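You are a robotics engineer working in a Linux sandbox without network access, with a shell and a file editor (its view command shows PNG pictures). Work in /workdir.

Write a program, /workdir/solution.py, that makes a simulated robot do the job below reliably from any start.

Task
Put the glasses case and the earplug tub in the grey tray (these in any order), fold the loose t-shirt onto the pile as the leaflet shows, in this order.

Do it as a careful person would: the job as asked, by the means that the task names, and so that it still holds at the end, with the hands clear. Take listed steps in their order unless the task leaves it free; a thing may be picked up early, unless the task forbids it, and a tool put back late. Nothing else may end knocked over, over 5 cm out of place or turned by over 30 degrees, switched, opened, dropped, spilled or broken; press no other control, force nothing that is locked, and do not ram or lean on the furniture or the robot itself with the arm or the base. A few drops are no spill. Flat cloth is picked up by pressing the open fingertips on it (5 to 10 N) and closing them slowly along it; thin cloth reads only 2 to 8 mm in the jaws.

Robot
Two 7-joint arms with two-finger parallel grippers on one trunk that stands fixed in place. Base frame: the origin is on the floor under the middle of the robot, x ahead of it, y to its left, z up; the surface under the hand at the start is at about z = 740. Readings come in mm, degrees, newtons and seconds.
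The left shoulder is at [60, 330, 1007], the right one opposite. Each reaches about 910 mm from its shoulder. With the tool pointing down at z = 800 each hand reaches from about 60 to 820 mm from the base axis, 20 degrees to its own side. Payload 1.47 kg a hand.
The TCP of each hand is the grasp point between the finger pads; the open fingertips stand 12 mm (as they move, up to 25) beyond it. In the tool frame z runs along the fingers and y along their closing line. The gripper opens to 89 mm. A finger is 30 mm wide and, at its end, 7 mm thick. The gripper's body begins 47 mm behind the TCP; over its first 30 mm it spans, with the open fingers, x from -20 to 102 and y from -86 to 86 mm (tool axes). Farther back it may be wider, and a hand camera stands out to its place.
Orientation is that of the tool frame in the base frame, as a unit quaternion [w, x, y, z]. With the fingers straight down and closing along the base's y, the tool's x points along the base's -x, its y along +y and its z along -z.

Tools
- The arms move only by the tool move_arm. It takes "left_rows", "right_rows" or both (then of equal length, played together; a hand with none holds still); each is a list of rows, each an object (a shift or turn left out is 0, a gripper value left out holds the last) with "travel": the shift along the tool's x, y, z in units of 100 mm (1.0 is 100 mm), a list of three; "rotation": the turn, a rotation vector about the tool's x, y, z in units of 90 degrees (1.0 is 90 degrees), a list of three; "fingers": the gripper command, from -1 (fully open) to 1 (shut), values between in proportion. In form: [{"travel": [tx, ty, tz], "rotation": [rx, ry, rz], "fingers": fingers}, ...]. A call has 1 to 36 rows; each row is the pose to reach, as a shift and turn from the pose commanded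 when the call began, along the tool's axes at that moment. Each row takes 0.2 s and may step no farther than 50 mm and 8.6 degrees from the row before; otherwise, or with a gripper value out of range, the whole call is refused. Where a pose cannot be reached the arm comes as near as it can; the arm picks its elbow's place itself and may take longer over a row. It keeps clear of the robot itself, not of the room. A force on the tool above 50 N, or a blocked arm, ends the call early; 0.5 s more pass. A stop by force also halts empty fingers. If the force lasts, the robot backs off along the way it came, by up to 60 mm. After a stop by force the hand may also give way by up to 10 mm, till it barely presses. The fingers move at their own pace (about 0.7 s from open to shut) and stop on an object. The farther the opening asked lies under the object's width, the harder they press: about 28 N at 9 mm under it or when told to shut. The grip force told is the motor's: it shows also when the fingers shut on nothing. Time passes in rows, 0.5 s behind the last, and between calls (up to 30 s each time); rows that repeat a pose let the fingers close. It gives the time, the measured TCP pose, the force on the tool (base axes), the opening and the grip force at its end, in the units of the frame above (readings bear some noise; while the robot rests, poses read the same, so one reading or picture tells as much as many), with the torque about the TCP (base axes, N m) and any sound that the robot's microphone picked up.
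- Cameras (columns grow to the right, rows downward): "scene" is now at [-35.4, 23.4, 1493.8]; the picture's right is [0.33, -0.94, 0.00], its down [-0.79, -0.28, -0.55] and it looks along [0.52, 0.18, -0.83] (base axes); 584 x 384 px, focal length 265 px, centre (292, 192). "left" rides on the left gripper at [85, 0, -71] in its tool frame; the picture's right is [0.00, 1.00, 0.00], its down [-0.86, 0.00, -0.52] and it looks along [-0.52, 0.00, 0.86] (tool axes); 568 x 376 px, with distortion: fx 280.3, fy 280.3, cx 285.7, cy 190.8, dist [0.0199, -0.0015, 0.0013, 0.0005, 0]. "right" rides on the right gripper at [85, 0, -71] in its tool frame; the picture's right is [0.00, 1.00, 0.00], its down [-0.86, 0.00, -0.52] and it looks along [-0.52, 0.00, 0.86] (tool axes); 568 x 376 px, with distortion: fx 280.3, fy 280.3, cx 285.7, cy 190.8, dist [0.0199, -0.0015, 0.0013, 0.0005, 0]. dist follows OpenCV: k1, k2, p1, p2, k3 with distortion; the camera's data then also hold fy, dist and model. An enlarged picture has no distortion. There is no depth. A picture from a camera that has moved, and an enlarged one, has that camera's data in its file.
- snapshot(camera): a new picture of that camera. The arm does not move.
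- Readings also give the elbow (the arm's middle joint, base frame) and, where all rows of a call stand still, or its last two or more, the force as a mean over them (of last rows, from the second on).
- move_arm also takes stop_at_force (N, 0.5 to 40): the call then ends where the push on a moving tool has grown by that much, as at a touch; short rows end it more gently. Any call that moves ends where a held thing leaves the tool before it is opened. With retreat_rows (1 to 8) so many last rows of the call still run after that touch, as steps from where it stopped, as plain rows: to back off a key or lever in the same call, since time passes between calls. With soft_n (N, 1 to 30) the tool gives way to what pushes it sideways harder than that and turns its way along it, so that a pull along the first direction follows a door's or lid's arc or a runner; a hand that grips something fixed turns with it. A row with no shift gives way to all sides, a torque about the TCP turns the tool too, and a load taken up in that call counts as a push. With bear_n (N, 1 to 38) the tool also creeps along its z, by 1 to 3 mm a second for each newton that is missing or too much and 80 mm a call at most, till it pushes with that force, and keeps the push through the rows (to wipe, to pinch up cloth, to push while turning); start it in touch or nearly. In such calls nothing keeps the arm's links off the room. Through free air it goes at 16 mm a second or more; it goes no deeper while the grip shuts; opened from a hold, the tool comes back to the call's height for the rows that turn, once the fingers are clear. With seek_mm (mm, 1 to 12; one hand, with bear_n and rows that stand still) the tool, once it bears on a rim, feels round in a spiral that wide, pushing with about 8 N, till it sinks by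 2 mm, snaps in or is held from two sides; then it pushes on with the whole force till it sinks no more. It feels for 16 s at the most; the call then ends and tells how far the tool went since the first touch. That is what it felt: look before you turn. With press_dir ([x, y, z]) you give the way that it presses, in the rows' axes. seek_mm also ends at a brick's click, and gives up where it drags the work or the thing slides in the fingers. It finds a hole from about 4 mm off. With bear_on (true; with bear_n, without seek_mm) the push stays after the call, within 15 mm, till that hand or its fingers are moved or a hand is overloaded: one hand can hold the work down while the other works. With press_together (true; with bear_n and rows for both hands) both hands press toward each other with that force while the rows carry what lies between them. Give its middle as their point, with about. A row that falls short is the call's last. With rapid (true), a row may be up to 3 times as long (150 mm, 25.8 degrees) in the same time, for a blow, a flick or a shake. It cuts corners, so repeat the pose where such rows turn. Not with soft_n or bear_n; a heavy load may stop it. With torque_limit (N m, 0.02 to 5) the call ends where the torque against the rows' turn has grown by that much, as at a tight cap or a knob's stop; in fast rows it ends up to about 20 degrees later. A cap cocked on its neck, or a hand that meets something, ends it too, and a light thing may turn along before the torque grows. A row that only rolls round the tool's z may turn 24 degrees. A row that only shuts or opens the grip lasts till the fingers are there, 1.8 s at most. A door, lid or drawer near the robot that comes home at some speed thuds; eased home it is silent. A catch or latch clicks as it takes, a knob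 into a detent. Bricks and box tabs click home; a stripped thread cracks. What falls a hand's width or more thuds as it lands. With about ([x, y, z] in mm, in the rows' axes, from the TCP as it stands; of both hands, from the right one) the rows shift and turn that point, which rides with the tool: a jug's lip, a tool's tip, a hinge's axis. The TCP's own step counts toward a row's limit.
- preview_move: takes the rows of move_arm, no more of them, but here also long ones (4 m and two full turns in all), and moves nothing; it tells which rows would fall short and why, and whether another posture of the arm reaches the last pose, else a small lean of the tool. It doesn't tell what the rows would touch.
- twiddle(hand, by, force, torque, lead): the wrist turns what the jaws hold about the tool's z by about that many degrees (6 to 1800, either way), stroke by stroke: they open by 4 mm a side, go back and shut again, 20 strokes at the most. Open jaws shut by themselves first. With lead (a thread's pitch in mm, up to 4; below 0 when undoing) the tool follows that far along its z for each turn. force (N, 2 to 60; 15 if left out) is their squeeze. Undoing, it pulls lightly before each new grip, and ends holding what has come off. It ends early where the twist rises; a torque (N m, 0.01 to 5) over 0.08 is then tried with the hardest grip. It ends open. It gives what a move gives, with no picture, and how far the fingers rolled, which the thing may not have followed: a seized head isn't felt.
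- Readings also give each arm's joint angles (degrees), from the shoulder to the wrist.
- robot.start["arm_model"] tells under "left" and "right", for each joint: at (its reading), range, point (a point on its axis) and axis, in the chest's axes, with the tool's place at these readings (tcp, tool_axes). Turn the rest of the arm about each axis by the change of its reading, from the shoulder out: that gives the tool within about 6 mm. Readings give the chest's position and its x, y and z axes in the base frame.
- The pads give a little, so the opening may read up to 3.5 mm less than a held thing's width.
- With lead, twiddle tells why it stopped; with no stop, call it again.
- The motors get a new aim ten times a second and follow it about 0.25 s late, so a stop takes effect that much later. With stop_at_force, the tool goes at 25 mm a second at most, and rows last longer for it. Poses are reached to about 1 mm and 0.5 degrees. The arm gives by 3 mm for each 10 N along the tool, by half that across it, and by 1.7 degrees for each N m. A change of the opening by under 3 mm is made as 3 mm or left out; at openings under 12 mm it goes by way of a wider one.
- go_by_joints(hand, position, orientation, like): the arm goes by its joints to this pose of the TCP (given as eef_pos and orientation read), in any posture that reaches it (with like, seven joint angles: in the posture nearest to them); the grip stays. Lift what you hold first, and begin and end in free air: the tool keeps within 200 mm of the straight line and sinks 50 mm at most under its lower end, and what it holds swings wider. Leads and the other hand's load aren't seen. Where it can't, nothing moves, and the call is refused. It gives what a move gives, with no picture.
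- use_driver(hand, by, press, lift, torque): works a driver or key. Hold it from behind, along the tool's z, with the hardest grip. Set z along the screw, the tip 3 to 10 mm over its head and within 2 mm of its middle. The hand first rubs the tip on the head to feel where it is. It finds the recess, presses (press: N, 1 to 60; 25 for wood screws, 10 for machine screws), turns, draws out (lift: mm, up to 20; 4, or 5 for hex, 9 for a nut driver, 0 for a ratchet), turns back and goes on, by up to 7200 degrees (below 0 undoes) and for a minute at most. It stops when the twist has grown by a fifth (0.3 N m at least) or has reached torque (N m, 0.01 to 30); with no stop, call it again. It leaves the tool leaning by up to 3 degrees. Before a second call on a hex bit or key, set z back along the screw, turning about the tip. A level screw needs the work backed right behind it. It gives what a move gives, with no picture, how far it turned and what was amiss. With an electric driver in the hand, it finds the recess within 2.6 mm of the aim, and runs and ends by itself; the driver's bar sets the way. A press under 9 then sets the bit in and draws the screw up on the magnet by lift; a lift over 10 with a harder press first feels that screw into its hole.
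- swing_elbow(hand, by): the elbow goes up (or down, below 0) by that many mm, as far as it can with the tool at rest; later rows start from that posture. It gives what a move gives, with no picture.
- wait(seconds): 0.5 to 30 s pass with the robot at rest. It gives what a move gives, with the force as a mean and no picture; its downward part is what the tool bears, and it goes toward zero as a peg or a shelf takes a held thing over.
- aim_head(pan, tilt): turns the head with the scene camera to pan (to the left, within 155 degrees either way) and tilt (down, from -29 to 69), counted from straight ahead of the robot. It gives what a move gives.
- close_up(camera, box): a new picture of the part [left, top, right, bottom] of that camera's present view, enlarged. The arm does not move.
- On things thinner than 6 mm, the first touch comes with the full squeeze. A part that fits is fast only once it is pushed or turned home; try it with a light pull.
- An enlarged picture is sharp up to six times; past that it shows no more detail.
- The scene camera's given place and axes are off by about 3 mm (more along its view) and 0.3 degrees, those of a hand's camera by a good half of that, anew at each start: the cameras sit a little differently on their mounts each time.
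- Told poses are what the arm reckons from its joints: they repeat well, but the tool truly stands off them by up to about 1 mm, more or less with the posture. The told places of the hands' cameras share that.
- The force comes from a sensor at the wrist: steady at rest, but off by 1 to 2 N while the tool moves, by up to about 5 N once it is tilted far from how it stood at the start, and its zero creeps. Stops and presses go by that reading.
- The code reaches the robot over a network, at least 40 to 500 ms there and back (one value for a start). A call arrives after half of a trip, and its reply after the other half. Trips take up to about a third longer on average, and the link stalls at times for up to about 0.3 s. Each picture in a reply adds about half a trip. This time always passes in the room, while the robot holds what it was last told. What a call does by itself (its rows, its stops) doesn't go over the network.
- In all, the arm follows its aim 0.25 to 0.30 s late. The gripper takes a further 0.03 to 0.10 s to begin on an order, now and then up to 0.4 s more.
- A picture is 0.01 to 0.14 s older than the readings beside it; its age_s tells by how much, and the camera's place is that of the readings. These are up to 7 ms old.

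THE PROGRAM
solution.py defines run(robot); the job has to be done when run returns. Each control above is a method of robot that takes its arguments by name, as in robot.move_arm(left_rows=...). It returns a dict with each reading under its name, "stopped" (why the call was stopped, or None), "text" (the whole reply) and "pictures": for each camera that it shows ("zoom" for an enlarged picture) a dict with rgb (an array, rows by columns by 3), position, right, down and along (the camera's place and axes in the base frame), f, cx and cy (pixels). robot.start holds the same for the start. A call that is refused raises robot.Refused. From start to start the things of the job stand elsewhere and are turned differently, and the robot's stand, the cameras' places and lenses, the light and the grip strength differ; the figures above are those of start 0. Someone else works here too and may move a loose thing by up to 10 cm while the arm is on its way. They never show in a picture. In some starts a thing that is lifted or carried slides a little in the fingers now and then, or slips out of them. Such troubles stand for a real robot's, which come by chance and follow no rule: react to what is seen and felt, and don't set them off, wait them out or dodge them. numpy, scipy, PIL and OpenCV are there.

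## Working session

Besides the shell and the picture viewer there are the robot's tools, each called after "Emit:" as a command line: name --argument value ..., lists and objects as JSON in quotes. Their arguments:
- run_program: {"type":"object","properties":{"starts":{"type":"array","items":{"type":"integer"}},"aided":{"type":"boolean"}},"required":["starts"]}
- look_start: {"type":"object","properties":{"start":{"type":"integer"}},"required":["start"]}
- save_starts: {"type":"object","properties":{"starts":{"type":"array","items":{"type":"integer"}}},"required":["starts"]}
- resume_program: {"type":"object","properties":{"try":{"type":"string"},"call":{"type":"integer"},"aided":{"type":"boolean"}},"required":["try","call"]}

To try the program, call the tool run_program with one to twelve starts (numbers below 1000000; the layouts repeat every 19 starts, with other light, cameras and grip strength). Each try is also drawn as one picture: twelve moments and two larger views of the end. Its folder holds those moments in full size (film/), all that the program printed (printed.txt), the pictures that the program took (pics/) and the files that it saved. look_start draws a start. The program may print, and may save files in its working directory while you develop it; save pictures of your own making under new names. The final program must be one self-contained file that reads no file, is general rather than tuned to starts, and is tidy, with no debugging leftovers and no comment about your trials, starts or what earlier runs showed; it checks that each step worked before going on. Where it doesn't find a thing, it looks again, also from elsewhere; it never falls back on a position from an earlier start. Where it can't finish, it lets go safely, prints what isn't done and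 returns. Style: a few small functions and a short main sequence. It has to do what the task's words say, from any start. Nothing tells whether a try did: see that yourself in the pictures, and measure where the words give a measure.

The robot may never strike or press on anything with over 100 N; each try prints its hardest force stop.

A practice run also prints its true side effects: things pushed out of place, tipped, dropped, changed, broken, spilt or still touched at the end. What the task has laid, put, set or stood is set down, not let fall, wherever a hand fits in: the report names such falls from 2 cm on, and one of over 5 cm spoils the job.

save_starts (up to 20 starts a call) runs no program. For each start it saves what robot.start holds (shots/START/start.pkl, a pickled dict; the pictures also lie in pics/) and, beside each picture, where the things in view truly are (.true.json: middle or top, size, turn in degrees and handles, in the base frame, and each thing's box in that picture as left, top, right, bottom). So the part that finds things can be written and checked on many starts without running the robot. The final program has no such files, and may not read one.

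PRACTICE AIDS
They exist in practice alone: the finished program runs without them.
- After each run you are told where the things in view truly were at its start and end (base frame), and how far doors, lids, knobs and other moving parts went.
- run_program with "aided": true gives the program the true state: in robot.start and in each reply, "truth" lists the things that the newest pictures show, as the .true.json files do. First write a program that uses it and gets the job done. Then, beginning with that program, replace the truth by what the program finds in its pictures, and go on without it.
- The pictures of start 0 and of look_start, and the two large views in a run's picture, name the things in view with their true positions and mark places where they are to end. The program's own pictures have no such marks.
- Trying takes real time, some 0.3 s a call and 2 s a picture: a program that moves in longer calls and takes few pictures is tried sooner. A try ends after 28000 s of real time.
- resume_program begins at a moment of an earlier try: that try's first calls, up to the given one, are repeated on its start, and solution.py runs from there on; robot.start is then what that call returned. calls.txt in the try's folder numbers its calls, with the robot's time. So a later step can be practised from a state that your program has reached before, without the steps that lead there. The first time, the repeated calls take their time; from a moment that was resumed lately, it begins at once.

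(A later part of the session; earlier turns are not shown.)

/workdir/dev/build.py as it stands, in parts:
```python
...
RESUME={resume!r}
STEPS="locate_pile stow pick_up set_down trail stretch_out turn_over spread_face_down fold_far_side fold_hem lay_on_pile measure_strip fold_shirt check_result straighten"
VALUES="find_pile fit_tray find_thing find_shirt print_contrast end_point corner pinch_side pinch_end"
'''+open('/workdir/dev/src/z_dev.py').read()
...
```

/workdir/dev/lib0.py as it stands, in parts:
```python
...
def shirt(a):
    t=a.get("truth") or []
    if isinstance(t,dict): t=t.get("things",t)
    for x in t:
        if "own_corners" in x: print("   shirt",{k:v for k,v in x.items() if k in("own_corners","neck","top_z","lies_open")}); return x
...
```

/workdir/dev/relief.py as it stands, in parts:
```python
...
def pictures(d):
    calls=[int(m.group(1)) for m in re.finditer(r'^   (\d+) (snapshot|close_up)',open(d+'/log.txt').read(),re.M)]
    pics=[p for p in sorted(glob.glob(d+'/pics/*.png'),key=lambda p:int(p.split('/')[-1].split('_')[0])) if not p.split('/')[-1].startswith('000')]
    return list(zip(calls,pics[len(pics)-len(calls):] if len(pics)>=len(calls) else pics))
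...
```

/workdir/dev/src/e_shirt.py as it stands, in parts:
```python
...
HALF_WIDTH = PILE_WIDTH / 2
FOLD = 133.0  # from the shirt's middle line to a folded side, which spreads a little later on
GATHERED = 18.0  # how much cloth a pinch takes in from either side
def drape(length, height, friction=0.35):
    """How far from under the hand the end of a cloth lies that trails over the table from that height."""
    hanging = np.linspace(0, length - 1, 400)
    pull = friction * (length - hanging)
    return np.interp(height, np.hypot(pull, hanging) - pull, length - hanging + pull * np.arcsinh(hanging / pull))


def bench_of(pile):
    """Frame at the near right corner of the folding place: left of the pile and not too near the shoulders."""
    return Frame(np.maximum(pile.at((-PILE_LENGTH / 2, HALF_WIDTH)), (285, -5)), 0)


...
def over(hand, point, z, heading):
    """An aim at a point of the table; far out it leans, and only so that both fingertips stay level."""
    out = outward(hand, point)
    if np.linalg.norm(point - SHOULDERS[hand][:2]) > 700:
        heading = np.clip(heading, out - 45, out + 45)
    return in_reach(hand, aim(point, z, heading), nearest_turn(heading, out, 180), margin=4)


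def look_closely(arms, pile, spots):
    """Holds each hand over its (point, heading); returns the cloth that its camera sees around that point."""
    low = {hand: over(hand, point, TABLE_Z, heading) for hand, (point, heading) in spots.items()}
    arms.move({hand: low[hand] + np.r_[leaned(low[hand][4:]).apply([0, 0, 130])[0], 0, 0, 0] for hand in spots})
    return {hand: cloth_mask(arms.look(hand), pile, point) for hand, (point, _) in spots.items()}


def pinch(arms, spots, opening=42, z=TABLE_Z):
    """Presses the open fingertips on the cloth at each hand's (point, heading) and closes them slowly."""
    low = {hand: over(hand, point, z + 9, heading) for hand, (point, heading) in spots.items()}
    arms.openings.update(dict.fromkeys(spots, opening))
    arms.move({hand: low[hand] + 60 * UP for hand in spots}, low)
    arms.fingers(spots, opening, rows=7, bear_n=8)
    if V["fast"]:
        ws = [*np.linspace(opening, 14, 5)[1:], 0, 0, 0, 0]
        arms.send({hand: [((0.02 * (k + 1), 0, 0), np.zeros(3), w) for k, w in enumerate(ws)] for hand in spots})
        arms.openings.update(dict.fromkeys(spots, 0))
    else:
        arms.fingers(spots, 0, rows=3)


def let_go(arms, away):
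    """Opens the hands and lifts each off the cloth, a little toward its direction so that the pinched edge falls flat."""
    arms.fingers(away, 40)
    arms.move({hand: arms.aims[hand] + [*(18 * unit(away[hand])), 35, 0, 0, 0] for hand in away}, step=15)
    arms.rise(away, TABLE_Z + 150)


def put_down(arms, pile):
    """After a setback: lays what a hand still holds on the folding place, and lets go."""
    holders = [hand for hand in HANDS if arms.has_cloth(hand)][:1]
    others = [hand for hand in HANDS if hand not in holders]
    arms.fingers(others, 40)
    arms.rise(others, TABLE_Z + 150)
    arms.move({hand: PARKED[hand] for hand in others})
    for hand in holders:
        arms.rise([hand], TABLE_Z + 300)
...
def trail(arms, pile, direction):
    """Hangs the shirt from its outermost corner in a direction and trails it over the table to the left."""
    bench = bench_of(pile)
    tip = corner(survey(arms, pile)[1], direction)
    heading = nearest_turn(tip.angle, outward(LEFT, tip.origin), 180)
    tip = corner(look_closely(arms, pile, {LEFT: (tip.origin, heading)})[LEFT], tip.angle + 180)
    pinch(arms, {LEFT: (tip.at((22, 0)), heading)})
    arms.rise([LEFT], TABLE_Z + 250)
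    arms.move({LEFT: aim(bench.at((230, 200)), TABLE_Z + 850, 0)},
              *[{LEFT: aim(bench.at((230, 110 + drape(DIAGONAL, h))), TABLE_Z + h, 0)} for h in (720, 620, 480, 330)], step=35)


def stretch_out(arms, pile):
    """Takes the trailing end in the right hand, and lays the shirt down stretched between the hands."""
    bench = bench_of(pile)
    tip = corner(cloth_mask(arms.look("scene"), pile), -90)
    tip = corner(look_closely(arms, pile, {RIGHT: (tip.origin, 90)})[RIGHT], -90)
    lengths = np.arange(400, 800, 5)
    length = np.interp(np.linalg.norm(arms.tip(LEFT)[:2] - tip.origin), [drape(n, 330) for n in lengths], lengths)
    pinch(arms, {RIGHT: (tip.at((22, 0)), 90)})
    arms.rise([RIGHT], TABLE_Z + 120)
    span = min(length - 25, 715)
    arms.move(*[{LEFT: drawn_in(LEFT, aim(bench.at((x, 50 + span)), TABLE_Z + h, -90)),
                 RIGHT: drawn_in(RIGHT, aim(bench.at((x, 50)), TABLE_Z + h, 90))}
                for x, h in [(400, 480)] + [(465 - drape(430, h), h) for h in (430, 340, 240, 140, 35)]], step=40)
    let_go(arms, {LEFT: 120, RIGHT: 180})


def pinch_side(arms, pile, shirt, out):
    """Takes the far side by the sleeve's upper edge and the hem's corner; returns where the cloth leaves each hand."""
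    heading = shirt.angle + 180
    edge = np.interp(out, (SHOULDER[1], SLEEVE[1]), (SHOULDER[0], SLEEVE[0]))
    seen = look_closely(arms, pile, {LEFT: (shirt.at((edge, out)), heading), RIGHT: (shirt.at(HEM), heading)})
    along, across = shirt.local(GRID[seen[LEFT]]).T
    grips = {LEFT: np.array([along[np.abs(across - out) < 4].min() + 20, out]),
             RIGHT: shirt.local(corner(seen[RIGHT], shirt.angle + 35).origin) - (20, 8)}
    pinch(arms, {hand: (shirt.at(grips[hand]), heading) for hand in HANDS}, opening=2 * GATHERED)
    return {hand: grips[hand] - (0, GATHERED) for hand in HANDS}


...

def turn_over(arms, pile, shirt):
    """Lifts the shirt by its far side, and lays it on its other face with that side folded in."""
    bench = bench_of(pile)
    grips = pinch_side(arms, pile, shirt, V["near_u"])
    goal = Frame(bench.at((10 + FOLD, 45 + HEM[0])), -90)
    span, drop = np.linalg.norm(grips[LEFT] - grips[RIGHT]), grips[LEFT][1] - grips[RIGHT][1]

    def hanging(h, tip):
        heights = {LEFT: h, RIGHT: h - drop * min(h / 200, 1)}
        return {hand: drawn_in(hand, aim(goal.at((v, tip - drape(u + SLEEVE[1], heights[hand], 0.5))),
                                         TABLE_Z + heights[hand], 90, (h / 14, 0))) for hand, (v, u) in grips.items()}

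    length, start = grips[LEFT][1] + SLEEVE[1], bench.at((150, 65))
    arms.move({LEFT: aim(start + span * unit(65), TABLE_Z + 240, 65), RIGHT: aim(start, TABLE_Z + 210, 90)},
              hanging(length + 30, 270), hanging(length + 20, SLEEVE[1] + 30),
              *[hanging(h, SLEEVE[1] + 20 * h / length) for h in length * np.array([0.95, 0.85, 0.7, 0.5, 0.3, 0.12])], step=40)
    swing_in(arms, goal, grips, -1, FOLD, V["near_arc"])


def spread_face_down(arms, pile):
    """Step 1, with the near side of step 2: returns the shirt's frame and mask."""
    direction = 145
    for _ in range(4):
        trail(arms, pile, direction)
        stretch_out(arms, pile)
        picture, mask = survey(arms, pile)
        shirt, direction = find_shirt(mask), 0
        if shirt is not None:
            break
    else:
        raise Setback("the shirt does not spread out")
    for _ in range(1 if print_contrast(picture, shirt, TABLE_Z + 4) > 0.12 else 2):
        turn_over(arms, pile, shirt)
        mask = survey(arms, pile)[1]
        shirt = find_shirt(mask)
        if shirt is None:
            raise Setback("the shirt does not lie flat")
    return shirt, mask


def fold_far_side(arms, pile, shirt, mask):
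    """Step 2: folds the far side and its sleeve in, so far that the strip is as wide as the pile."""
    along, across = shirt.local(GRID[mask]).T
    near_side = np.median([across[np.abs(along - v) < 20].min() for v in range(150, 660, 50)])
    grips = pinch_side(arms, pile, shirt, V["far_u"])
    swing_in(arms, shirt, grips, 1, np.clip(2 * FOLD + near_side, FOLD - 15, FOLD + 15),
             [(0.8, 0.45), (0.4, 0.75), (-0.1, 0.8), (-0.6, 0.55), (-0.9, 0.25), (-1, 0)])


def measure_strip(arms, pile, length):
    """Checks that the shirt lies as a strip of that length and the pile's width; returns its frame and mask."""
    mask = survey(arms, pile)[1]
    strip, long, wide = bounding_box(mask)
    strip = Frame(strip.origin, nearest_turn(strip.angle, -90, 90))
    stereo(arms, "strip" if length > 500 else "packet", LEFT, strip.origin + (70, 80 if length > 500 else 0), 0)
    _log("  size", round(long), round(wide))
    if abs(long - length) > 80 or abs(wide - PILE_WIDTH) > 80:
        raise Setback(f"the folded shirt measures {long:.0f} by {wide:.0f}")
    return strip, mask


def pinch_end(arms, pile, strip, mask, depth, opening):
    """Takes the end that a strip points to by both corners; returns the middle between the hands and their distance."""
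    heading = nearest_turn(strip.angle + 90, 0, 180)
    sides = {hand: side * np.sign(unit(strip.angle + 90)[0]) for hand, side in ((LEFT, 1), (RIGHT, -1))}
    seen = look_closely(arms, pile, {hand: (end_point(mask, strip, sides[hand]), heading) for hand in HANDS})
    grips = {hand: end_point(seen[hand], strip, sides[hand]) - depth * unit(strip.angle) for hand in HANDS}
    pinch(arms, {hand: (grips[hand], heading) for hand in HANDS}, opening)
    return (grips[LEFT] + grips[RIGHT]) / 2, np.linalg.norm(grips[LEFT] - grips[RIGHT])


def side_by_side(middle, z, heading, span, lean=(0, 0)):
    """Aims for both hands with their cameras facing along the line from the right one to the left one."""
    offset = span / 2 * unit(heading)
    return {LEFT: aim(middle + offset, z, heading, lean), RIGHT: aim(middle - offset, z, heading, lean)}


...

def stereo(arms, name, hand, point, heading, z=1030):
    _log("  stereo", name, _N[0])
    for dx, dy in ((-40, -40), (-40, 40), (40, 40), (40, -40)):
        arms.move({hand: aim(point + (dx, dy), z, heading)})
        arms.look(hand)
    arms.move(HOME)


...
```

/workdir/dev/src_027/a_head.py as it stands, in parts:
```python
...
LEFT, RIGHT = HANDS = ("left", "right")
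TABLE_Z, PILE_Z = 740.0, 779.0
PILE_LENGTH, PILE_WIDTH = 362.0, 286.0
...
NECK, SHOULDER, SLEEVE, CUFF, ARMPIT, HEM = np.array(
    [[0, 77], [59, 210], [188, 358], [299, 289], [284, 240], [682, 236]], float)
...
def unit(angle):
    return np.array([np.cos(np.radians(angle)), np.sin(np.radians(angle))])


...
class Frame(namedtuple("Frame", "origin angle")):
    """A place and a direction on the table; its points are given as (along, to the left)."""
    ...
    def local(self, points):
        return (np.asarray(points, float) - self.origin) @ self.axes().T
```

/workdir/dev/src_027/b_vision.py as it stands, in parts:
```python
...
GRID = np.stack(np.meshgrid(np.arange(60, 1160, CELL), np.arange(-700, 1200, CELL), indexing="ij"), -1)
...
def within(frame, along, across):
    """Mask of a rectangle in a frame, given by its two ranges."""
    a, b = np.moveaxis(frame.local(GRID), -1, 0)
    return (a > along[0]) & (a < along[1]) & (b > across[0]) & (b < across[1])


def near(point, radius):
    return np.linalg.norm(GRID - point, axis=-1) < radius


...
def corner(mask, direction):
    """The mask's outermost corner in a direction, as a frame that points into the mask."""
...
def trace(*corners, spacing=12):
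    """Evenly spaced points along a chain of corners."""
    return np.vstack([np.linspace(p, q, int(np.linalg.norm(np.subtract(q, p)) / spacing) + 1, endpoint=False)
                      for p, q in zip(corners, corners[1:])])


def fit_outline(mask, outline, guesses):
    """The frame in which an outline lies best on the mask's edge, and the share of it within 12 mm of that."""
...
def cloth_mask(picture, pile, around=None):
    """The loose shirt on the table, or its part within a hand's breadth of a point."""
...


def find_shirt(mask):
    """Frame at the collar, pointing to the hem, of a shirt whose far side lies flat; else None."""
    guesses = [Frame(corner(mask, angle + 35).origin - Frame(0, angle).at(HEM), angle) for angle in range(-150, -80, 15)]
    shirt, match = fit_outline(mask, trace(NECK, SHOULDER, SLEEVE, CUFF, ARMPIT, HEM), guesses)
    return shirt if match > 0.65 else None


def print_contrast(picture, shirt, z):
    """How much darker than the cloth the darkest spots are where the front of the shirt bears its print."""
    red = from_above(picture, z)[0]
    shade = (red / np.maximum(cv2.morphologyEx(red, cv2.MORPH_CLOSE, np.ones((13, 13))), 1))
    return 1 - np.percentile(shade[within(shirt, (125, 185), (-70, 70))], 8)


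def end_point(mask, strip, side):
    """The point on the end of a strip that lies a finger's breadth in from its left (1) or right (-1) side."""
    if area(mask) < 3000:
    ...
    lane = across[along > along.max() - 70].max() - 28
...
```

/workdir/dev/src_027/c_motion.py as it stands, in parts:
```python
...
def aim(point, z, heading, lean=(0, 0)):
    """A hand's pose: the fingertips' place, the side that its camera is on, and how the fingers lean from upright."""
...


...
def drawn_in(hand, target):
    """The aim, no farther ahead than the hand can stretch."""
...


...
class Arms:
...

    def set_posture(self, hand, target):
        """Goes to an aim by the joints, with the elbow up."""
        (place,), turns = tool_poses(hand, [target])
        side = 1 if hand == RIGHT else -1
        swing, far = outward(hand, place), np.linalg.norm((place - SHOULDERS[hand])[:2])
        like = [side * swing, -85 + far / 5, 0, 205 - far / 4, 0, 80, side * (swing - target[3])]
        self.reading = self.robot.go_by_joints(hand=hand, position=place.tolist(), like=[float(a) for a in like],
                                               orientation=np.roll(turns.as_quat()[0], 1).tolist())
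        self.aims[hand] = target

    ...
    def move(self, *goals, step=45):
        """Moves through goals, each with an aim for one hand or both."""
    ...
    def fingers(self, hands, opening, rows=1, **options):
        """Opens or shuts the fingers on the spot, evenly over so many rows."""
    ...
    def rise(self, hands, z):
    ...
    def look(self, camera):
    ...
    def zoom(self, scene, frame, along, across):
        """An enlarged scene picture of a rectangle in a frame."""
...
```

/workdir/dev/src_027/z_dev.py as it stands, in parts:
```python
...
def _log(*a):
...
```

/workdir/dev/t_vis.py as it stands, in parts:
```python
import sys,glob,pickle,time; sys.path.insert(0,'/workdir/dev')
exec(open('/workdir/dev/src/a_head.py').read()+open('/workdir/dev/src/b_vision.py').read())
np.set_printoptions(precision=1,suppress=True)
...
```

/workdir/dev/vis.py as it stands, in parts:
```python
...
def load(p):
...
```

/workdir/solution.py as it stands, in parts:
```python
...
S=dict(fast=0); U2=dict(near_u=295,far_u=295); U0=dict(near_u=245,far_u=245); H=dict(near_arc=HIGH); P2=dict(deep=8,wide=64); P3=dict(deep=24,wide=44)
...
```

```bash
cd /workdir; cp -r dev/src dev/src_028; python3 - <<'E'
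import re
p='dev/src/c_motion.py'; s=open(p).read()
s=s.replace('''    def set_posture(self''','''    def force(self, hand):
        return np.array(self.reading[hand + "_force"], float)

    def set_posture(self''')
open(p,'w').write(s)
p='dev/src/b_vision.py'; s=open(p).read()
s=s.replace('''    return shirt if match > 0.65 else None
''','''    hem_seen = (mask & near(shirt.at(HEM), 75)).any()
    return shirt if match > 0.65 and hem_seen else None
''')
s=s.replace("shade[within(shirt, (125, 185), (-70, 70))], 8)","shade[within(shirt, (135, 225), (-70, 70))], 6)")
open(p,'w').write(s)
p='dev/src/e_shirt.py'; s=open(p).read()
a=s.index('    if V["fast"]'); b=s.index('def let_go')
s=s[:a]+'''    arms.fingers(spots, 0, rows=3)


def tauten(arms):
    """Moves the hands apart in small steps until the cloth between them pulls; returns their distance."""
    line = arms.aims[LEFT][:2] - arms.aims[RIGHT][:2]
    line = np.r_[line / np.linalg.norm(line), 0, 0, 0, 0]
    pulls = []
    for _ in range(V["steps"]):
        pulls.append((arms.force(RIGHT) - arms.force(LEFT)) @ line[:3] / 2)
        if pulls[-1] - min(pulls) > V["pull"]:
            break
        arms.move({LEFT: arms.aims[LEFT] + 4 * line, RIGHT: arms.aims[RIGHT] - 4 * line})
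    _log("  pulls", [round(float(p), 1) for p in pulls])
    return np.linalg.norm(arms.aims[LEFT][:2] - arms.aims[RIGHT][:2])


'''+s[b:]
a=s.index('    arms.move({LEFT: aim(bench.at((230, 200))'); b=s.index('def stretch_out')
s=s[:a]+'''    arms.move(*[{LEFT: aim(bench.at((230, 60 + drape(800, h))), TABLE_Z + h, 0)} for h in (830, 780, 720, 620, 480, 330)], step=35)


'''+s[b:]
a=s.index('def pinch_side'); b=s.index('def spread_face_down')
s=s[:a]+'''def lay_out(arms, bench, span, path):
    """Moves both hands, span apart along the table's edge, through points given as (ahead of the bench, height, lean)."""
    arms.move(*[{hand: drawn_in(hand, aim(bench.at((x, y)), TABLE_Z + h, 90, (lean, 0)))
                 for hand, y in ((LEFT, 665), (RIGHT, 665 - span))} for x, h, lean in path], step=40)


def free_hem(arms, pile, shirt):
    """Hangs the shirt from its far shoulder and hem corner, and lays it back with the hem in view; the left hand holds on."""
    bench, heading, grip = bench_of(pile), shirt.angle + 180, (46, FOLD + V["near"])
    seen = look_closely(arms, pile, {LEFT: (shirt.at(grip), heading), RIGHT: (shirt.at(HEM - 35), heading)})
    shoulder, _ = fit_outline(seen[LEFT], trace(NECK + (8, -20), NECK, SHOULDER, (3 * SHOULDER + SLEEVE) / 4), [shirt])
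    grips = {LEFT: shoulder.at(grip), RIGHT: corner(seen[RIGHT], shirt.angle + 35).at((22, 0))}
    pinch(arms, {hand: (grips[hand], heading) for hand in HANDS}, opening=2 * GATHERED)
    span = np.linalg.norm(grips[LEFT] - grips[RIGHT])
    arms.move({LEFT: aim(bench.at((350, 590)), TABLE_Z + 210, 65), RIGHT: aim(bench.at((150, 665 - span)), TABLE_Z + 210, 90)})
    lay_out(arms, bench, span, [(200, 540, 20)])
    span = tauten(arms)
    lay_out(arms, bench, span, [(50, 540, 0), (70, 380, 0)] + [(70 + drape(340, h), h, 0) for h in (320, 250, 170, 90, 20)])
    let_go(arms, {RIGHT: -20})


def turn_over(arms, pile):
    """Takes the hem in line with the held shoulder, and lays the shirt on its other face with that side folded in."""
    bench, flap = bench_of(pile), HEM[1] - FOLD - V["near"]
    released = arms.aims[RIGHT][:2]
    mask = look_closely(arms, pile, {RIGHT: (released - (50, 0), 90)})[RIGHT]
    tip = corner(mask, -45).origin
    ring = GRID[mask & near(tip, flap + 3) & ~near(tip, flap - 3)]
    edge = ring[np.argmin(ring[:, 1])]
    _log("  repinch", released, tip, edge)
    pinch(arms, {RIGHT: (edge + (0, 18), 90)}, opening=2 * GATHERED)
    span = arms.aims[LEFT][1] - arms.aims[RIGHT][1]
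    lay_out(arms, bench, span, [(340, 120, 0), (330, 530, 30)])
    span = tauten(arms)
    lay_out(arms, bench, span, [(530, 520, 45)] + [(510 - drape(490, h, 0.5), h, h / 12) for h in (470, 400, 320, 230, 130, 55, 20)])
    let_go(arms, {LEFT: 150, RIGHT: -150})


'''+s[b:]
s=s.replace('''        turn_over(arms, pile, shirt)
''','''        free_hem(arms, pile, shirt)
        turn_over(arms, pile)
''')
a=s.index('def fold_far_side'); b=s.index('def measure_strip')
s=s[:a]+'''def fold_far_side(arms, pile, shirt, mask):
    """Step 2: takes the far side by the sleeve and the hem's corner and folds it in, to the width of the pile."""
    along, across = shirt.local(GRID[mask]).T
    stations = np.arange(100, 660, 50)
    near_side = np.polyfit(stations, [across[np.abs(along - v) < 20].min() for v in stations], 1)
    heading, out = shirt.angle + 180, V["far_u"]
    edge = np.interp(out, (SHOULDER[1], SLEEVE[1]), (SHOULDER[0], SLEEVE[0]))
    seen = look_closely(arms, pile, {LEFT: (shirt.at((edge, out)), heading), RIGHT: (shirt.at(HEM), heading)})
    along, across = shirt.local(GRID[seen[LEFT]]).T
    grips = {LEFT: np.array([along[np.abs(across - out) < 4].min() + 20, out]),
             RIGHT: shirt.local(corner(seen[RIGHT], shirt.angle + 35).origin) - (20, 8)}
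    pinch(arms, {hand: (shirt.at(grips[hand]), heading) for hand in HANDS}, opening=2 * GATHERED)
    _log("  near_side", np.polyval(near_side, [100, 660]), grips)

    def swung(hand, out, up):
        v, u = shirt.local(arms.aims[hand][:2])[0], grips[hand][1] - GATHERED
        fold = np.clip(2 * FOLD + np.polyval(near_side, v), FOLD - 20, FOLD + 20)
        flap = u - fold - V["take"]
        return aim(shirt.at((v, fold + out * flap)), TABLE_Z + 16 + up * flap, heading, (10 * (1 - out), 0))

    arms.move({hand: swung(hand, 0.95, 0.45) for hand in HANDS})
    tauten(arms)
    arms.move(*[{hand: swung(hand, *point) for hand in HANDS}
                for point in ((0.5, 0.8), (-0.1, 0.9), (-0.6, 0.65), (-0.9, 0.3), (-1, 0))], step=25)
    let_go(arms, dict.fromkeys(HANDS, 180))


'''+s[b:]
s=s.replace('strip.origin + (70, 80 if length > 500 else 0), 0)','strip.origin + (40, 80 if length > 500 else 0), 0, 1050)')
a=s.index('def pinch_end'); b=s.index('def stereo')
s=s[:a]+'''def side_by_side(middle, z, heading, span, splay=0):
    """Aims for both hands on a line from the right one to the left one; their cameras face along it, but for a splay."""
    offset = span / 2 * unit(heading)
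    return {LEFT: aim(middle + offset, z, heading - splay), RIGHT: aim(middle - offset, z, heading + splay)}


def fold_hem(arms, pile):
    """Step 3: draws the strip within reach of both hands and lays its hem up to the collar."""
    strip, mask = measure_strip(arms, pile, HEM[0])
    heading, sides = strip.angle + 90, {LEFT: 1, RIGHT: -1}
    seen = look_closely(arms, pile, {hand: (end_point(mask, strip, sides[hand]), heading) for hand in HANDS})
    grips = {hand: end_point(seen[hand], strip, sides[hand]) - V["hem_deep"] * unit(strip.angle) for hand in HANDS}
    pinch(arms, {hand: (grips[hand], heading) for hand in HANDS}, opening=52)
    arms.rise(HANDS, TABLE_Z + 90)
    span, middle = tauten(arms), (grips[LEFT] + grips[RIGHT]) / 2
    collar = Frame(np.array([middle[0], max(pile.origin[1] + HALF_WIDTH + PILE_LENGTH + 5, 340)]), strip.angle)
    arms.move(*[side_by_side(collar.at((v, 0)), TABLE_Z + h, heading, span) for v, h in ((610, 220), (340, 310))], step=35)
    along, across = collar.local(GRID[cloth_mask(arms.look(LEFT), pile)]).T
    shoulders = across[along < along.min() + 70]
    _log("  collar", along.min().round(), shoulders.min().round(), shoulders.max().round())
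    collar = Frame(collar.at((along.min(), (shoulders.min() + shoulders.max()) / 2)), collar.angle)
    arms.move(*[side_by_side(collar.at((V["reach"] + back, 0)), TABLE_Z + h, heading, span)
                for back, h in ((170, 260), (75, 175), (15, 80), (0, 28))], step=35)
    let_go(arms, dict.fromkeys(HANDS, collar.angle + 180))


def lay_on_pile(arms, pile):
    """Step 4: lifts the packet by its shoulders, and draws it onto the pile over the near end, which turns it over."""
    packet, mask = measure_strip(arms, pile, PILE_LENGTH)
    heading, splay = packet.angle + 90, V["splay"]
    turns, slants = {LEFT: heading - splay, RIGHT: heading + splay}, {LEFT: heading + 42, RIGHT: heading + 138}
    seen = look_closely(arms, pile, {hand: (corner(mask, slants[hand]).origin, turns[hand]) for hand in HANDS})
    grips = {hand: corner(seen[hand], slants[hand]).origin - V["deep"] * unit(slants[hand]) for hand in HANDS}
    pinch(arms, {hand: (grips[hand], turns[hand]) for hand in HANDS}, V["wide"])
    middle, span = (grips[LEFT] + grips[RIGHT]) / 2, np.linalg.norm(grips[LEFT] - grips[RIGHT]) - V["wide"] * unit(splay)[1]
    along = packet.local(GRID[mask])[:, 0]
    hanging, end = along.max() - packet.local(middle)[0] - V["wide"] / 2, -np.ptp(along) / 2
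    arms.move(*[side_by_side(middle + back * unit(packet.angle), TABLE_Z + h, heading, span, splay * share)
                for back, h, share in ((20, 110, 1), (110, 260, 0.5), (200, hanging + 90, 0))], step=35)
    span = tauten(arms)
    _log("  hanging", hanging, span)

    def laying(share, drop=0):
        h = share * hanging
        return side_by_side(pile.at((end - 30 * share + drape(hanging, h, 0.6), 0)), PILE_Z + max(h - drop, V["low"]),
                            pile.angle + 90, span, -0.65 * splay * max(1 - share, 0))

    arms.move(side_by_side(pile.at((-90, 130)), PILE_Z + hanging + 55, heading + 55, span), laying(1.15), step=30)
    arms.zoom(arms.look("scene"), pile, (-240, 260), (-200, 200))
    arms.move(laying(1.15, 0.25 * hanging), *map(laying, (0.85, 0.7, 0.5, 0.3, 0.15, 0)), step=20)
    arms.zoom(arms.look("scene"), pile, (-240, 260), (-200, 200))
    let_go(arms, {LEFT: 0.65 * splay, RIGHT: -0.65 * splay})


'''+s[b:]
open(p,'w').write(s)
p='dev/build.py'; s=open(p).read()
s=s.replace("stretch_out turn_over","stretch_out free_hem turn_over").replace("end_point corner pinch_side pinch_end","tauten")
open(p,'w').write(s)
E
cat > dev/variants.py <<'E'

V=dict(steps=8,pull=1.5,near=5,far_u=265,take=10,hem_deep=10,reach=65,splay=45,deep=27,wide=56,low=22)
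A=dict(pull=3); B=dict(splay=0,deep=32,wide=60); C=dict(deep=36,wide=70); D=dict(far_u=280); E=dict(pull=0.8)
VARIANTS={0:{},1:A,2:B,13:C,17:A|B,5:D,3:D|C|A,8:E,4:E|B,6:E|C|D,10:A|C,14:B|D}
E
python3 dev/build.py dev
cat > /tmp/pc.py <<'E'
import sys,glob,re,pickle; sys.path.insert(0,'/workdir/dev'); sys.path.insert(0,'/workdir')
import numpy as np, vis, solution as S
from relief import pictures
S._log=lambda *a:None
for d in sorted(glob.glob('/workdir/runs/02[678]_start*')):
    pile=next(v['frames'][0] for v in pickle.load(open(d+'/steps.pkl','rb')).values() if v['frames']); pile=S.Frame(np.array(pile[0]),pile[1])
    log=open(d+'/log.txt').read(); P=pictures(d); out=[]
    for st in ('stretch_out','turn_over'):
      for at in re.findall(rf'^> {st} @(\d+)',log,re.M):
        z=[p for c,p in P if c>int(at) and 'zoom' in p][:1]
        if not z: continue
        c=vis.load(z[0]); m=S.cloth_mask(c,pile)
        try: s=S.find_shirt(m)
        except Exception as e: s=None
        out.append(st[0]+(':-' if s is None else f":{S.print_contrast(c,s,744):.2f}/{np.linalg.norm(S.GRID[m]-s.at(S.HEM),axis=1).min():.0f}"))
    print(d[14:],*out)
E
python3 /tmp/pc.py
```

```text
932 lines
026_start0
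026_start1 s:0.25/34 t:0.11/16
026_start13 s:0.26/31 t:0.26/20
026_start17 s:0.25/31 t:0.09/15
026_start2 s:0.23/52 t:0.10/17
026_start5 s:0.24/36 t:0.08/9
027_start0 s:0.25/52 t:0.22/6
027_start1 s:- t:0.07/49
027_start13 s:0.25/35 s:- s:- s:- s:- t:-
027_start17 s:0.25/61 s:- s:0.15/42 t:- t:-
027_start2 s:0.24/44 t:0.07/22
027_start3 s:0.25/40 t:-
027_start5 s:0.26/45 s:0.16/1 t:0.10/72 t:-
027_start8 s:0.25/53 s:- s:- s:- s:- t:-
028_start0 s:0.24/72 t:0.25/47 t:0.23/24
028_start1 s:0.24/25 t:0.34/3
028_start13 s:- s:- t:-
028_start17 s:0.23/21 t:0.13/27
028_start2 s:0.21/37 t:-
028_start3 s:- t:-
028_start4 s:0.21/42 t:-
028_start5 s:0.23/49 t:0.09/27
028_start6 s:0.27/51 t:-
028_start8 s:0.21/39 t:-
```

```bash
cd /workdir; sed -i 's/TABLE_Z + 4) > 0.12/TABLE_Z + 4) > 0.18/' dev/src/e_shirt.py; sed -i 's/near(shirt.at(HEM), 75)/near(shirt.at(HEM), 80)/' dev/src/b_vision.py; python3 dev/build.py dev
```

```text
932 lines
```

Emit:
run_program --starts '[0,1,2,13,17,5,3,8,4,6,10,14]' --aided true

```text
start 0: the program ran to its end; ended at 348 s after 180 calls; force stops 0; side effects: none; picture: runs/029_start0/film.png
truly, at the start (base frame, mm): glasses case middle [378.0, -100.0, 799.0], turned -78.0 degrees; grey tray inside top [718.0, -80.0, 744.0], turned -90.0 degrees; earplug tub middle [488.0, -80.0, 796.0], turned -90.0 degrees; orange work t-shirt middle [486.0, 316.0, 761.0], its own corners (two of the hem, then the upper outer ends) [[383.0, 340.0, 761.0], [433.0, 302.0, 759.0], [383.0, 331.0, 741.0], [348.0, 510.0, 741.0]], the middle of its top edge [558.0, 447.0, 741.0], 25% lying open; folded work t-shirt middle [452.0, -114.0, 769.0], turned -89.0 degrees; folded work t-shirt middle [469.0, -109.0, 749.0], turned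 -91.0 degrees
truly, at the end (base frame, mm): glasses case middle [715.0, -117.0, 764.0], turned -89.0 degrees; grey tray inside top [719.0, -83.0, 744.0], turned -90.0 degrees; earplug tub middle [711.0, 1.0, 761.0], turned -12.0 degrees; orange work t-shirt middle [463.0, 432.0, 746.0], its own corners (two of the hem, then the upper outer ends) [[615.0, 115.0, 742.0], [407.0, 81.0, 745.0], [494.0, 592.0, 754.0], [712.0, 566.0, 741.0]], the middle of its top edge [383.0, 723.0, 748.0], 70% lying open; folded work t-shirt middle [452.0, -114.0, 769.0], turned -89.0 degrees; folded work t-shirt middle [469.0, -109.0, 749.0], turned -91.0 degrees; grey tray middle [719.0, -83.0, 755.0], turned -90.0 degrees
Beginning the shirt anew: the shirt does not lie flat.
rt 1415 calls 180

start 1: the program ran to its end; ended at 494 s after 278 calls; force stops 0; side effects: none; picture: runs/029_start1/film.png
truly, at the start (base frame, mm): glasses case middle [328.0, -250.0, 799.0], turned -78.0 degrees; grey tray inside top [668.0, -230.0, 744.0], turned -90.0 degrees; earplug tub middle [438.0, -230.0, 796.0], turned -90.0 degrees; orange work t-shirt middle [458.0, 262.0, 761.0], its own corners (two of the hem, then the upper outer ends) [[353.0, 258.0, 761.0], [410.0, 234.0, 759.0], [355.0, 250.0, 741.0], [274.0, 413.0, 741.0]], the middle of its top edge [493.0, 407.0, 741.0], 25% lying open; folded work t-shirt middle [402.0, -264.0, 769.0], turned -89.0 degrees; folded work t-shirt middle [419.0, -259.0, 749.0], turned -91.0 degrees; grey tray middle [668.0, -230.0, 755.0], turned -90.0 degrees
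truly, at the end (base frame, mm): glasses case middle [671.0, -265.0, 764.0], turned -90.0 degrees; grey tray inside top [668.0, -230.0, 744.0], turned -90.0 degrees; earplug tub middle [672.0, -147.0, 761.0], turned -12.0 degrees; orange work t-shirt middle [347.0, -213.0, 796.0], its own corners (two of the hem, then the upper outer ends) [[507.0, -133.0, 811.0], [479.0, -328.0, 785.0], [384.0, -167.0, 800.0], [413.0, -104.0, 780.0]], the middle of its top edge [386.0, -141.0, 824.0], 28% lying open; folded work t-shirt middle [402.0, -264.0, 769.0], turned -89.0 degrees; folded work t-shirt middle [419.0, -259.0, 749.0], turned -91.0 degrees; grey tray middle [668.0, -230.0, 755.0], turned -90.0 degrees
rt 2391 calls 278

start 2: the program ran to its end; ended at 583 s after 279 calls; force stops 0; side effects: none; picture: runs/029_start2/film.png
truly, at the start (base frame, mm): glasses case middle [478.0, -200.0, 799.0], turned -78.0 degrees; grey tray inside top [818.0, -180.0, 744.0], turned -90.0 degrees; earplug tub middle [588.0, -180.0, 796.0], turned -90.0 degrees; orange work t-shirt middle [664.0, 274.0, 761.0], its own corners (two of the hem, then the upper outer ends) [[560.0, 276.0, 761.0], [615.0, 249.0, 759.0], [561.0, 267.0, 741.0], [489.0, 434.0, 741.0]], the middle of its top edge [707.0, 418.0, 741.0], 25% lying open; folded work t-shirt middle [552.0, -214.0, 769.0], turned -89.0 degrees; folded work t-shirt middle [569.0, -209.0, 749.0], turned -91.0 degrees
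truly, at the end (base frame, mm): glasses case middle [810.0, -216.0, 764.0], turned -91.0 degrees; grey tray inside top [818.0, -180.0, 744.0], turned -90.0 degrees; earplug tub middle [811.0, -95.0, 761.0], turned -12.0 degrees; orange work t-shirt middle [414.0, -224.0, 678.0], its own corners (two of the hem, then the upper outer ends) [[675.0, -46.0, 802.0], [620.0, -360.0, 800.0], [335.0, -250.0, 521.0], [363.0, -45.0, 532.0]], the middle of its top edge [351.0, -231.0, 444.0], 37% lying open; folded work t-shirt middle [552.0, -214.0, 769.0], turned -89.0 degrees
rt 2505 calls 279

start 13: the program ran to its end; ended at 340 s after 161 calls; force stops 1, the hardest at 50 N; side effects: none; picture: runs/029_start13/film.png
truly, at the start (base frame, mm): glasses case middle [428.0, -100.0, 799.0], turned -78.0 degrees; grey tray inside top [768.0, -80.0, 744.0], turned -90.0 degrees; earplug tub middle [538.0, -80.0, 796.0], turned -90.0 degrees; orange work t-shirt middle [578.0, 365.0, 761.0], its own corners (two of the hem, then the upper outer ends) [[476.0, 391.0, 761.0], [524.0, 352.0, 759.0], [476.0, 382.0, 741.0], [443.0, 562.0, 741.0]], the middle of its top edge [652.0, 495.0, 741.0], 25% lying open; folded work t-shirt middle [502.0, -114.0, 769.0], turned -89.0 degrees; folded work t-shirt middle [519.0, -109.0, 749.0], turned -91.0 degrees; grey tray middle [768.0, -80.0, 755.0], turned -90.0 degrees
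truly, at the end (base frame, mm): glasses case middle [764.0, -127.0, 764.0], turned -89.0 degrees; grey tray inside top [769.0, -93.0, 744.0], turned -88.0 degrees; earplug tub middle [761.0, -8.0, 761.0], turned -11.0 degrees; orange work t-shirt middle [508.0, 252.0, 766.0], its own corners (two of the hem, then the upper outer ends) [[371.0, 226.0, 752.0], [720.0, 155.0, 754.0], [568.0, 352.0, 749.0], [547.0, 234.0, 756.0]], the middle of its top edge [547.0, 330.0, 797.0], 20% lying open; folded work t-shirt middle [502.0, -114.0, 769.0], turned -89.0 degrees; folded work t-shirt middle [519.0, -109.0, 749.0], turned -91.0 degrees
Beginning the shirt anew: an arm stopped short: stopped in row 1 (right hand): the force on the tool passed its limit at 50 N (the readings are from after the stop); the commanded pose is now the measured one.
rt 1406 calls 161

start 17: the program ran to its end; ended at 315 s after 166 calls; force stops 0; side effects: none; picture: runs/029_start17/film.png
truly, at the start (base frame, mm): glasses case middle [327.0, -91.0, 799.0], turned -78.0 degrees; grey tray inside top [668.0, -80.0, 744.0], turned -90.0 degrees; earplug tub middle [437.0, -71.0, 796.0], turned -90.0 degrees; orange work t-shirt middle [417.0, 388.0, 761.0], its own corners (two of the hem, then the upper outer ends) [[324.0, 437.0, 761.0], [362.0, 388.0, 759.0], [322.0, 428.0, 741.0], [333.0, 610.0, 741.0]], the middle of its top edge [520.0, 496.0, 741.0], 25% lying open; folded work t-shirt middle [400.0, -105.0, 769.0], turned -89.0 degrees; folded work t-shirt middle [418.0, -99.0, 749.0], turned -91.0 degrees; grey tray middle [668.0, -80.0, 755.0], turned -90.0 degrees
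truly, at the end (base frame, mm): glasses case middle [669.0, -117.0, 764.0], turned -91.0 degrees; grey tray inside top [668.0, -80.0, 744.0], turned -90.0 degrees; earplug tub middle [668.0, 2.0, 761.0], turned -12.0 degrees; orange work t-shirt middle [499.0, 267.0, 767.0], its own corners (two of the hem, then the upper outer ends) [[360.0, 214.0, 750.0], [661.0, 126.0, 753.0], [534.0, 300.0, 779.0], [568.0, 248.0, 768.0]], the middle of its top edge [570.0, 409.0, 742.0], 21% lying open; folded work t-shirt middle [400.0, -105.0, 769.0], turned -89.0 degrees; folded work t-shirt middle [418.0, -99.0, 749.0], turned -91.0 degrees; grey tray middle [668.0, -80.0, 755.0], turned -90.0 degrees
Beginning the shirt anew: an arm stopped short: out of reach.
rt 1389 calls 166

start 5: the program ran to its end; ended at 545 s after 276 calls; force stops 0; side effects: none; picture: runs/029_start5/film.png
truly, at the start (base frame, mm): glasses case middle [377.0, -197.0, 799.0], turned -77.0 degrees; grey tray inside top [718.0, -180.0, 744.0], turned -90.0 degrees; earplug tub middle [487.0, -176.0, 796.0], turned -89.0 degrees; orange work t-shirt middle [536.0, 233.0, 761.0], its own corners (two of the hem, then the upper outer ends) [[438.0, 270.0, 761.0], [481.0, 226.0, 759.0], [437.0, 262.0, 741.0], [426.0, 444.0, 741.0]], the middle of its top edge [625.0, 354.0, 741.0], 25% lying open; folded work t-shirt middle [451.0, -210.0, 769.0], turned -88.0 degrees; folded work t-shirt middle [468.0, -204.0, 749.0], turned -91.0 degrees; grey tray middle [718.0, -180.0, 755.0], turned -90.0 degrees
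truly, at the end (base frame, mm): glasses case middle [717.0, -217.0, 764.0], turned -91.0 degrees; grey tray inside top [718.0, -180.0, 744.0], turned -90.0 degrees; earplug tub middle [717.0, -97.0, 761.0], turned -12.0 degrees; orange work t-shirt middle [310.0, -279.0, 670.0], its own corners (two of the hem, then the upper outer ends) [[546.0, -89.0, 784.0], [555.0, -260.0, 785.0], [228.0, -363.0, 515.0], [253.0, -96.0, 495.0]], the middle of its top edge [250.0, -361.0, 434.0], 34% lying open; folded work t-shirt middle [451.0, -210.0, 769.0], turned -88.0 degrees; folded work t-shirt middle [468.0, -204.0, 749.0], turned -91.0 degrees; grey tray middle [718.0, -180.0, 755.0], turned -90.0 degrees
rt 2337 calls 276

start 3: the program ran to its end; ended at 297 s after 163 calls; force stops 0; side effects: none; picture: runs/029_start3/film.png
truly, at the start (base frame, mm): glasses case middle [378.0, -250.0, 799.0], turned -78.0 degrees; grey tray inside top [718.0, -230.0, 744.0], turned -90.0 degrees; earplug tub middle [488.0, -230.0, 796.0], turned -90.0 degrees; orange work t-shirt middle [500.0, 237.0, 761.0], its own corners (two of the hem, then the upper outer ends) [[409.0, 288.0, 761.0], [445.0, 238.0, 759.0], [406.0, 280.0, 741.0], [422.0, 461.0, 741.0]], the middle of its top edge [606.0, 343.0, 741.0], 25% lying open; folded work t-shirt middle [452.0, -264.0, 769.0], turned -89.0 degrees; folded work t-shirt middle [469.0, -259.0, 749.0], turned -91.0 degrees; grey tray middle [718.0, -230.0, 755.0], turned -90.0 degrees
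truly, at the end (base frame, mm): glasses case middle [719.0, -265.0, 764.0], turned -90.0 degrees; grey tray inside top [718.0, -230.0, 744.0], turned -90.0 degrees; earplug tub middle [719.0, -146.0, 761.0], turned -12.0 degrees; orange work t-shirt middle [451.0, 212.0, 757.0], its own corners (two of the hem, then the upper outer ends) [[509.0, 122.0, 747.0], [485.0, 335.0, 774.0], [529.0, 155.0, 741.0], [237.0, 122.0, 637.0]], the middle of its top edge [385.0, 357.0, 742.0], 29% lying open; folded work t-shirt middle [452.0, -264.0, 769.0], turned -89.0 degrees; folded work t-shirt middle [469.0, -259.0, 749.0], turned -91.0 degrees; grey tray middle [718.0, -230.0, 755.0], turned -90.0 degrees
Beginning the shirt anew: a hand holds no cloth.
rt 1318 calls 163

start 8: the program ran to its end; ended at 312 s after 179 calls; force stops 0; side effects: none; picture: runs/029_start8/film.png
truly, at the start (base frame, mm): glasses case middle [328.0, -248.0, 799.0], turned -78.0 degrees; grey tray inside top [668.0, -230.0, 744.0], turned -90.0 degrees; earplug tub middle [438.0, -228.0, 796.0], turned -90.0 degrees; orange work t-shirt middle [462.0, 264.0, 761.0], its own corners (two of the hem, then the upper outer ends) [[357.0, 268.0, 761.0], [412.0, 240.0, 759.0], [358.0, 260.0, 741.0], [290.0, 428.0, 741.0]], the middle of its top edge [508.0, 406.0, 741.0], 25% lying open; folded work t-shirt middle [401.0, -262.0, 769.0], turned -89.0 degrees; folded work t-shirt middle [419.0, -257.0, 749.0], turned -91.0 degrees; grey tray middle [668.0, -230.0, 755.0], turned -90.0 degrees
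truly, at the end (base frame, mm): glasses case middle [668.0, -266.0, 764.0], turned -91.0 degrees; grey tray inside top [668.0, -230.0, 744.0], turned -90.0 degrees; earplug tub middle [666.0, -145.0, 761.0], turned -11.0 degrees; orange work t-shirt middle [480.0, 392.0, 747.0], its own corners (two of the hem, then the upper outer ends) [[650.0, 84.0, 742.0], [409.0, 38.0, 744.0], [503.0, 551.0, 754.0], [729.0, 526.0, 742.0]], the middle of its top edge [416.0, 697.0, 744.0], 72% lying open; folded work t-shirt middle [401.0, -262.0, 769.0], turned -89.0 degrees; folded work t-shirt middle [419.0, -257.0, 749.0], turned -91.0 degrees; grey tray middle [668.0, -230.0, 755.0], turned -90.0 degrees
Beginning the shirt anew: the shirt does not lie flat.
rt 1777 calls 179

start 4: the program ran to its end; ended at 336 s after 180 calls; force stops 0; side effects: none; picture: runs/029_start4/film.png
truly, at the start (base frame, mm): glasses case middle [328.0, -200.0, 799.0], turned -78.0 degrees; grey tray inside top [668.0, -180.0, 744.0], turned -90.0 degrees; earplug tub middle [438.0, -180.0, 796.0], turned -90.0 degrees; orange work t-shirt middle [438.0, 301.0, 761.0], its own corners (two of the hem, then the upper outer ends) [[339.0, 336.0, 761.0], [383.0, 293.0, 759.0], [338.0, 327.0, 741.0], [321.0, 508.0, 741.0]], the middle of its top edge [524.0, 424.0, 741.0], 25% lying open; folded work t-shirt middle [402.0, -214.0, 769.0], turned -89.0 degrees; folded work t-shirt middle [419.0, -209.0, 749.0], turned -91.0 degrees
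truly, at the end (base frame, mm): glasses case middle [667.0, -214.0, 764.0], turned -90.0 degrees; grey tray inside top [668.0, -180.0, 744.0], turned -90.0 degrees; earplug tub middle [665.0, -94.0, 761.0], turned -12.0 degrees; orange work t-shirt middle [472.0, 401.0, 747.0], its own corners (two of the hem, then the upper outer ends) [[617.0, 86.0, 742.0], [387.0, 53.0, 745.0], [497.0, 556.0, 766.0], [734.0, 539.0, 741.0]], the middle of its top edge [405.0, 702.0, 744.0], 72% lying open; folded work t-shirt middle [402.0, -214.0, 769.0], turned -89.0 degrees; folded work t-shirt middle [419.0, -209.0, 749.0], turned -91.0 degrees; grey tray middle [668.0, -180.0, 755.0], turned -90.0 degrees; t-shirt leaflet middle [839.0, -235.0, 873.0], turned -90.0 degrees
Beginning the shirt anew: the shirt does not lie flat.
rt 1505 calls 180

start 6: the program ran to its end; ended at 331 s after 178 calls; force stops 0; side effects: none; picture: runs/029_start6/film.png
truly, at the start (base frame, mm): glasses case middle [427.0, -228.0, 799.0], turned -77.0 degrees; grey tray inside top [768.0, -230.0, 744.0], turned -90.0 degrees; earplug tub middle [537.0, -207.0, 796.0], turned -89.0 degrees; orange work t-shirt middle [487.0, 246.0, 761.0], its own corners (two of the hem, then the upper outer ends) [[387.0, 279.0, 761.0], [432.0, 237.0, 759.0], [386.0, 271.0, 741.0], [367.0, 452.0, 741.0]], the middle of its top edge [571.0, 370.0, 741.0], 25% lying open; folded work t-shirt middle [501.0, -241.0, 769.0], turned -88.0 degrees; folded work t-shirt middle [518.0, -235.0, 749.0], turned -91.0 degrees
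truly, at the end (base frame, mm): glasses case middle [766.0, -268.0, 764.0], turned -90.0 degrees; grey tray inside top [768.0, -230.0, 744.0], turned -90.0 degrees; earplug tub middle [762.0, -146.0, 761.0], turned -11.0 degrees; orange work t-shirt middle [500.0, 400.0, 747.0], its own corners (two of the hem, then the upper outer ends) [[624.0, 84.0, 742.0], [443.0, 51.0, 744.0], [531.0, 563.0, 756.0], [741.0, 533.0, 742.0]], the middle of its top edge [405.0, 677.0, 742.0], 67% lying open; folded work t-shirt middle [501.0, -241.0, 769.0], turned -88.0 degrees; folded work t-shirt middle [518.0, -235.0, 749.0], turned -91.0 degrees; grey tray middle [768.0, -230.0, 755.0], turned -90.0 degrees
Beginning the shirt anew: the shirt does not lie flat.
rt 1530 calls 178

start 10: the program ran to its end; ended at 387 s after 209 calls; force stops 2, the hardest at 62 N; side effects: none; picture: runs/029_start10/film.png
truly, at the start (base frame, mm): glasses case middle [428.0, -250.0, 799.0], turned -78.0 degrees; grey tray inside top [768.0, -230.0, 744.0], turned -90.0 degrees; earplug tub middle [538.0, -230.0, 796.0], turned -90.0 degrees; orange work t-shirt middle [532.0, 211.0, 761.0], its own corners (two of the hem, then the upper outer ends) [[427.0, 216.0, 761.0], [482.0, 188.0, 759.0], [428.0, 208.0, 741.0], [362.0, 377.0, 741.0]], the middle of its top edge [580.0, 353.0, 741.0], 25% lying open; folded work t-shirt middle [502.0, -264.0, 769.0], turned -89.0 degrees; folded work t-shirt middle [519.0, -259.0, 749.0], turned -91.0 degrees
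truly, at the end (base frame, mm): earplug tub middle [764.0, -150.0, 761.0], turned -13.0 degrees; orange work t-shirt middle [434.0, 368.0, 749.0], its own corners (two of the hem, then the upper outer ends) [[489.0, -16.0, 758.0], [426.0, 40.0, 758.0], [513.0, 551.0, 754.0], [542.0, 535.0, 769.0]], the middle of its top edge [432.0, 672.0, 742.0], 44% lying open; folded work t-shirt middle [502.0, -264.0, 769.0], turned -89.0 degrees; folded work t-shirt middle [519.0, -259.0, 749.0], turned -91.0 degrees; grey tray middle [768.0, -230.0, 755.0], turned -90.0 degrees
Beginning the shirt anew: an arm stopped short: stopped in row 1 (left hand): the force on the tool passed its limit at 62 N (the readings are from after the stop) (hand on the other arm); the commanded pose is now the measured one.
EXC Setback('an arm stopped short: stopped in row 1 (left hand): the force on the tool passed its limit at 61 N (the readings are from after the stop) (hand on the other arm); the commanded pose is now th
rt 1778 calls 209

start 14: the program ran to its end; ended at 486 s after 273 calls; force stops 0; side effects: none; picture: runs/029_start14/film.png
truly, at the start (base frame, mm): glasses case middle [328.0, -150.0, 799.0], turned -78.0 degrees; grey tray inside top [668.0, -130.0, 744.0], turned -90.0 degrees; earplug tub middle [438.0, -130.0, 796.0], turned -90.0 degrees; orange work t-shirt middle [465.0, 343.0, 761.0], its own corners (two of the hem, then the upper outer ends) [[360.0, 343.0, 761.0], [417.0, 317.0, 759.0], [362.0, 335.0, 741.0], [288.0, 501.0, 741.0]], the middle of its top edge [507.0, 487.0, 741.0], 25% lying open; folded work t-shirt middle [402.0, -164.0, 769.0], turned -89.0 degrees; folded work t-shirt middle [419.0, -159.0, 749.0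], turned -91.0 degrees; grey tray middle [668.0, -130.0, 755.0], turned -90.0 degrees
truly, at the end (base frame, mm): glasses case middle [667.0, -168.0, 764.0], turned -90.0 degrees; grey tray inside top [668.0, -130.0, 744.0], turned -90.0 degrees; earplug tub middle [667.0, -47.0, 761.0], turned -12.0 degrees; orange work t-shirt middle [322.0, -195.0, 779.0], its own corners (two of the hem, then the upper outer ends) [[518.0, -40.0, 800.0], [527.0, -250.0, 800.0], [321.0, -176.0, 809.0], [154.0, -189.0, 626.0]], the middle of its top edge [386.0, -296.0, 816.0], 33% lying open; folded work t-shirt middle [402.0, -164.0, 769.0], turned -89.0 degrees; folded work t-shirt middle [419.0, -159.0, 749.0], turned -91.0 degrees; grey tray middle [668.0, -130.0, 755.0], turned -90.0 degrees
rt 2332 calls 273
```

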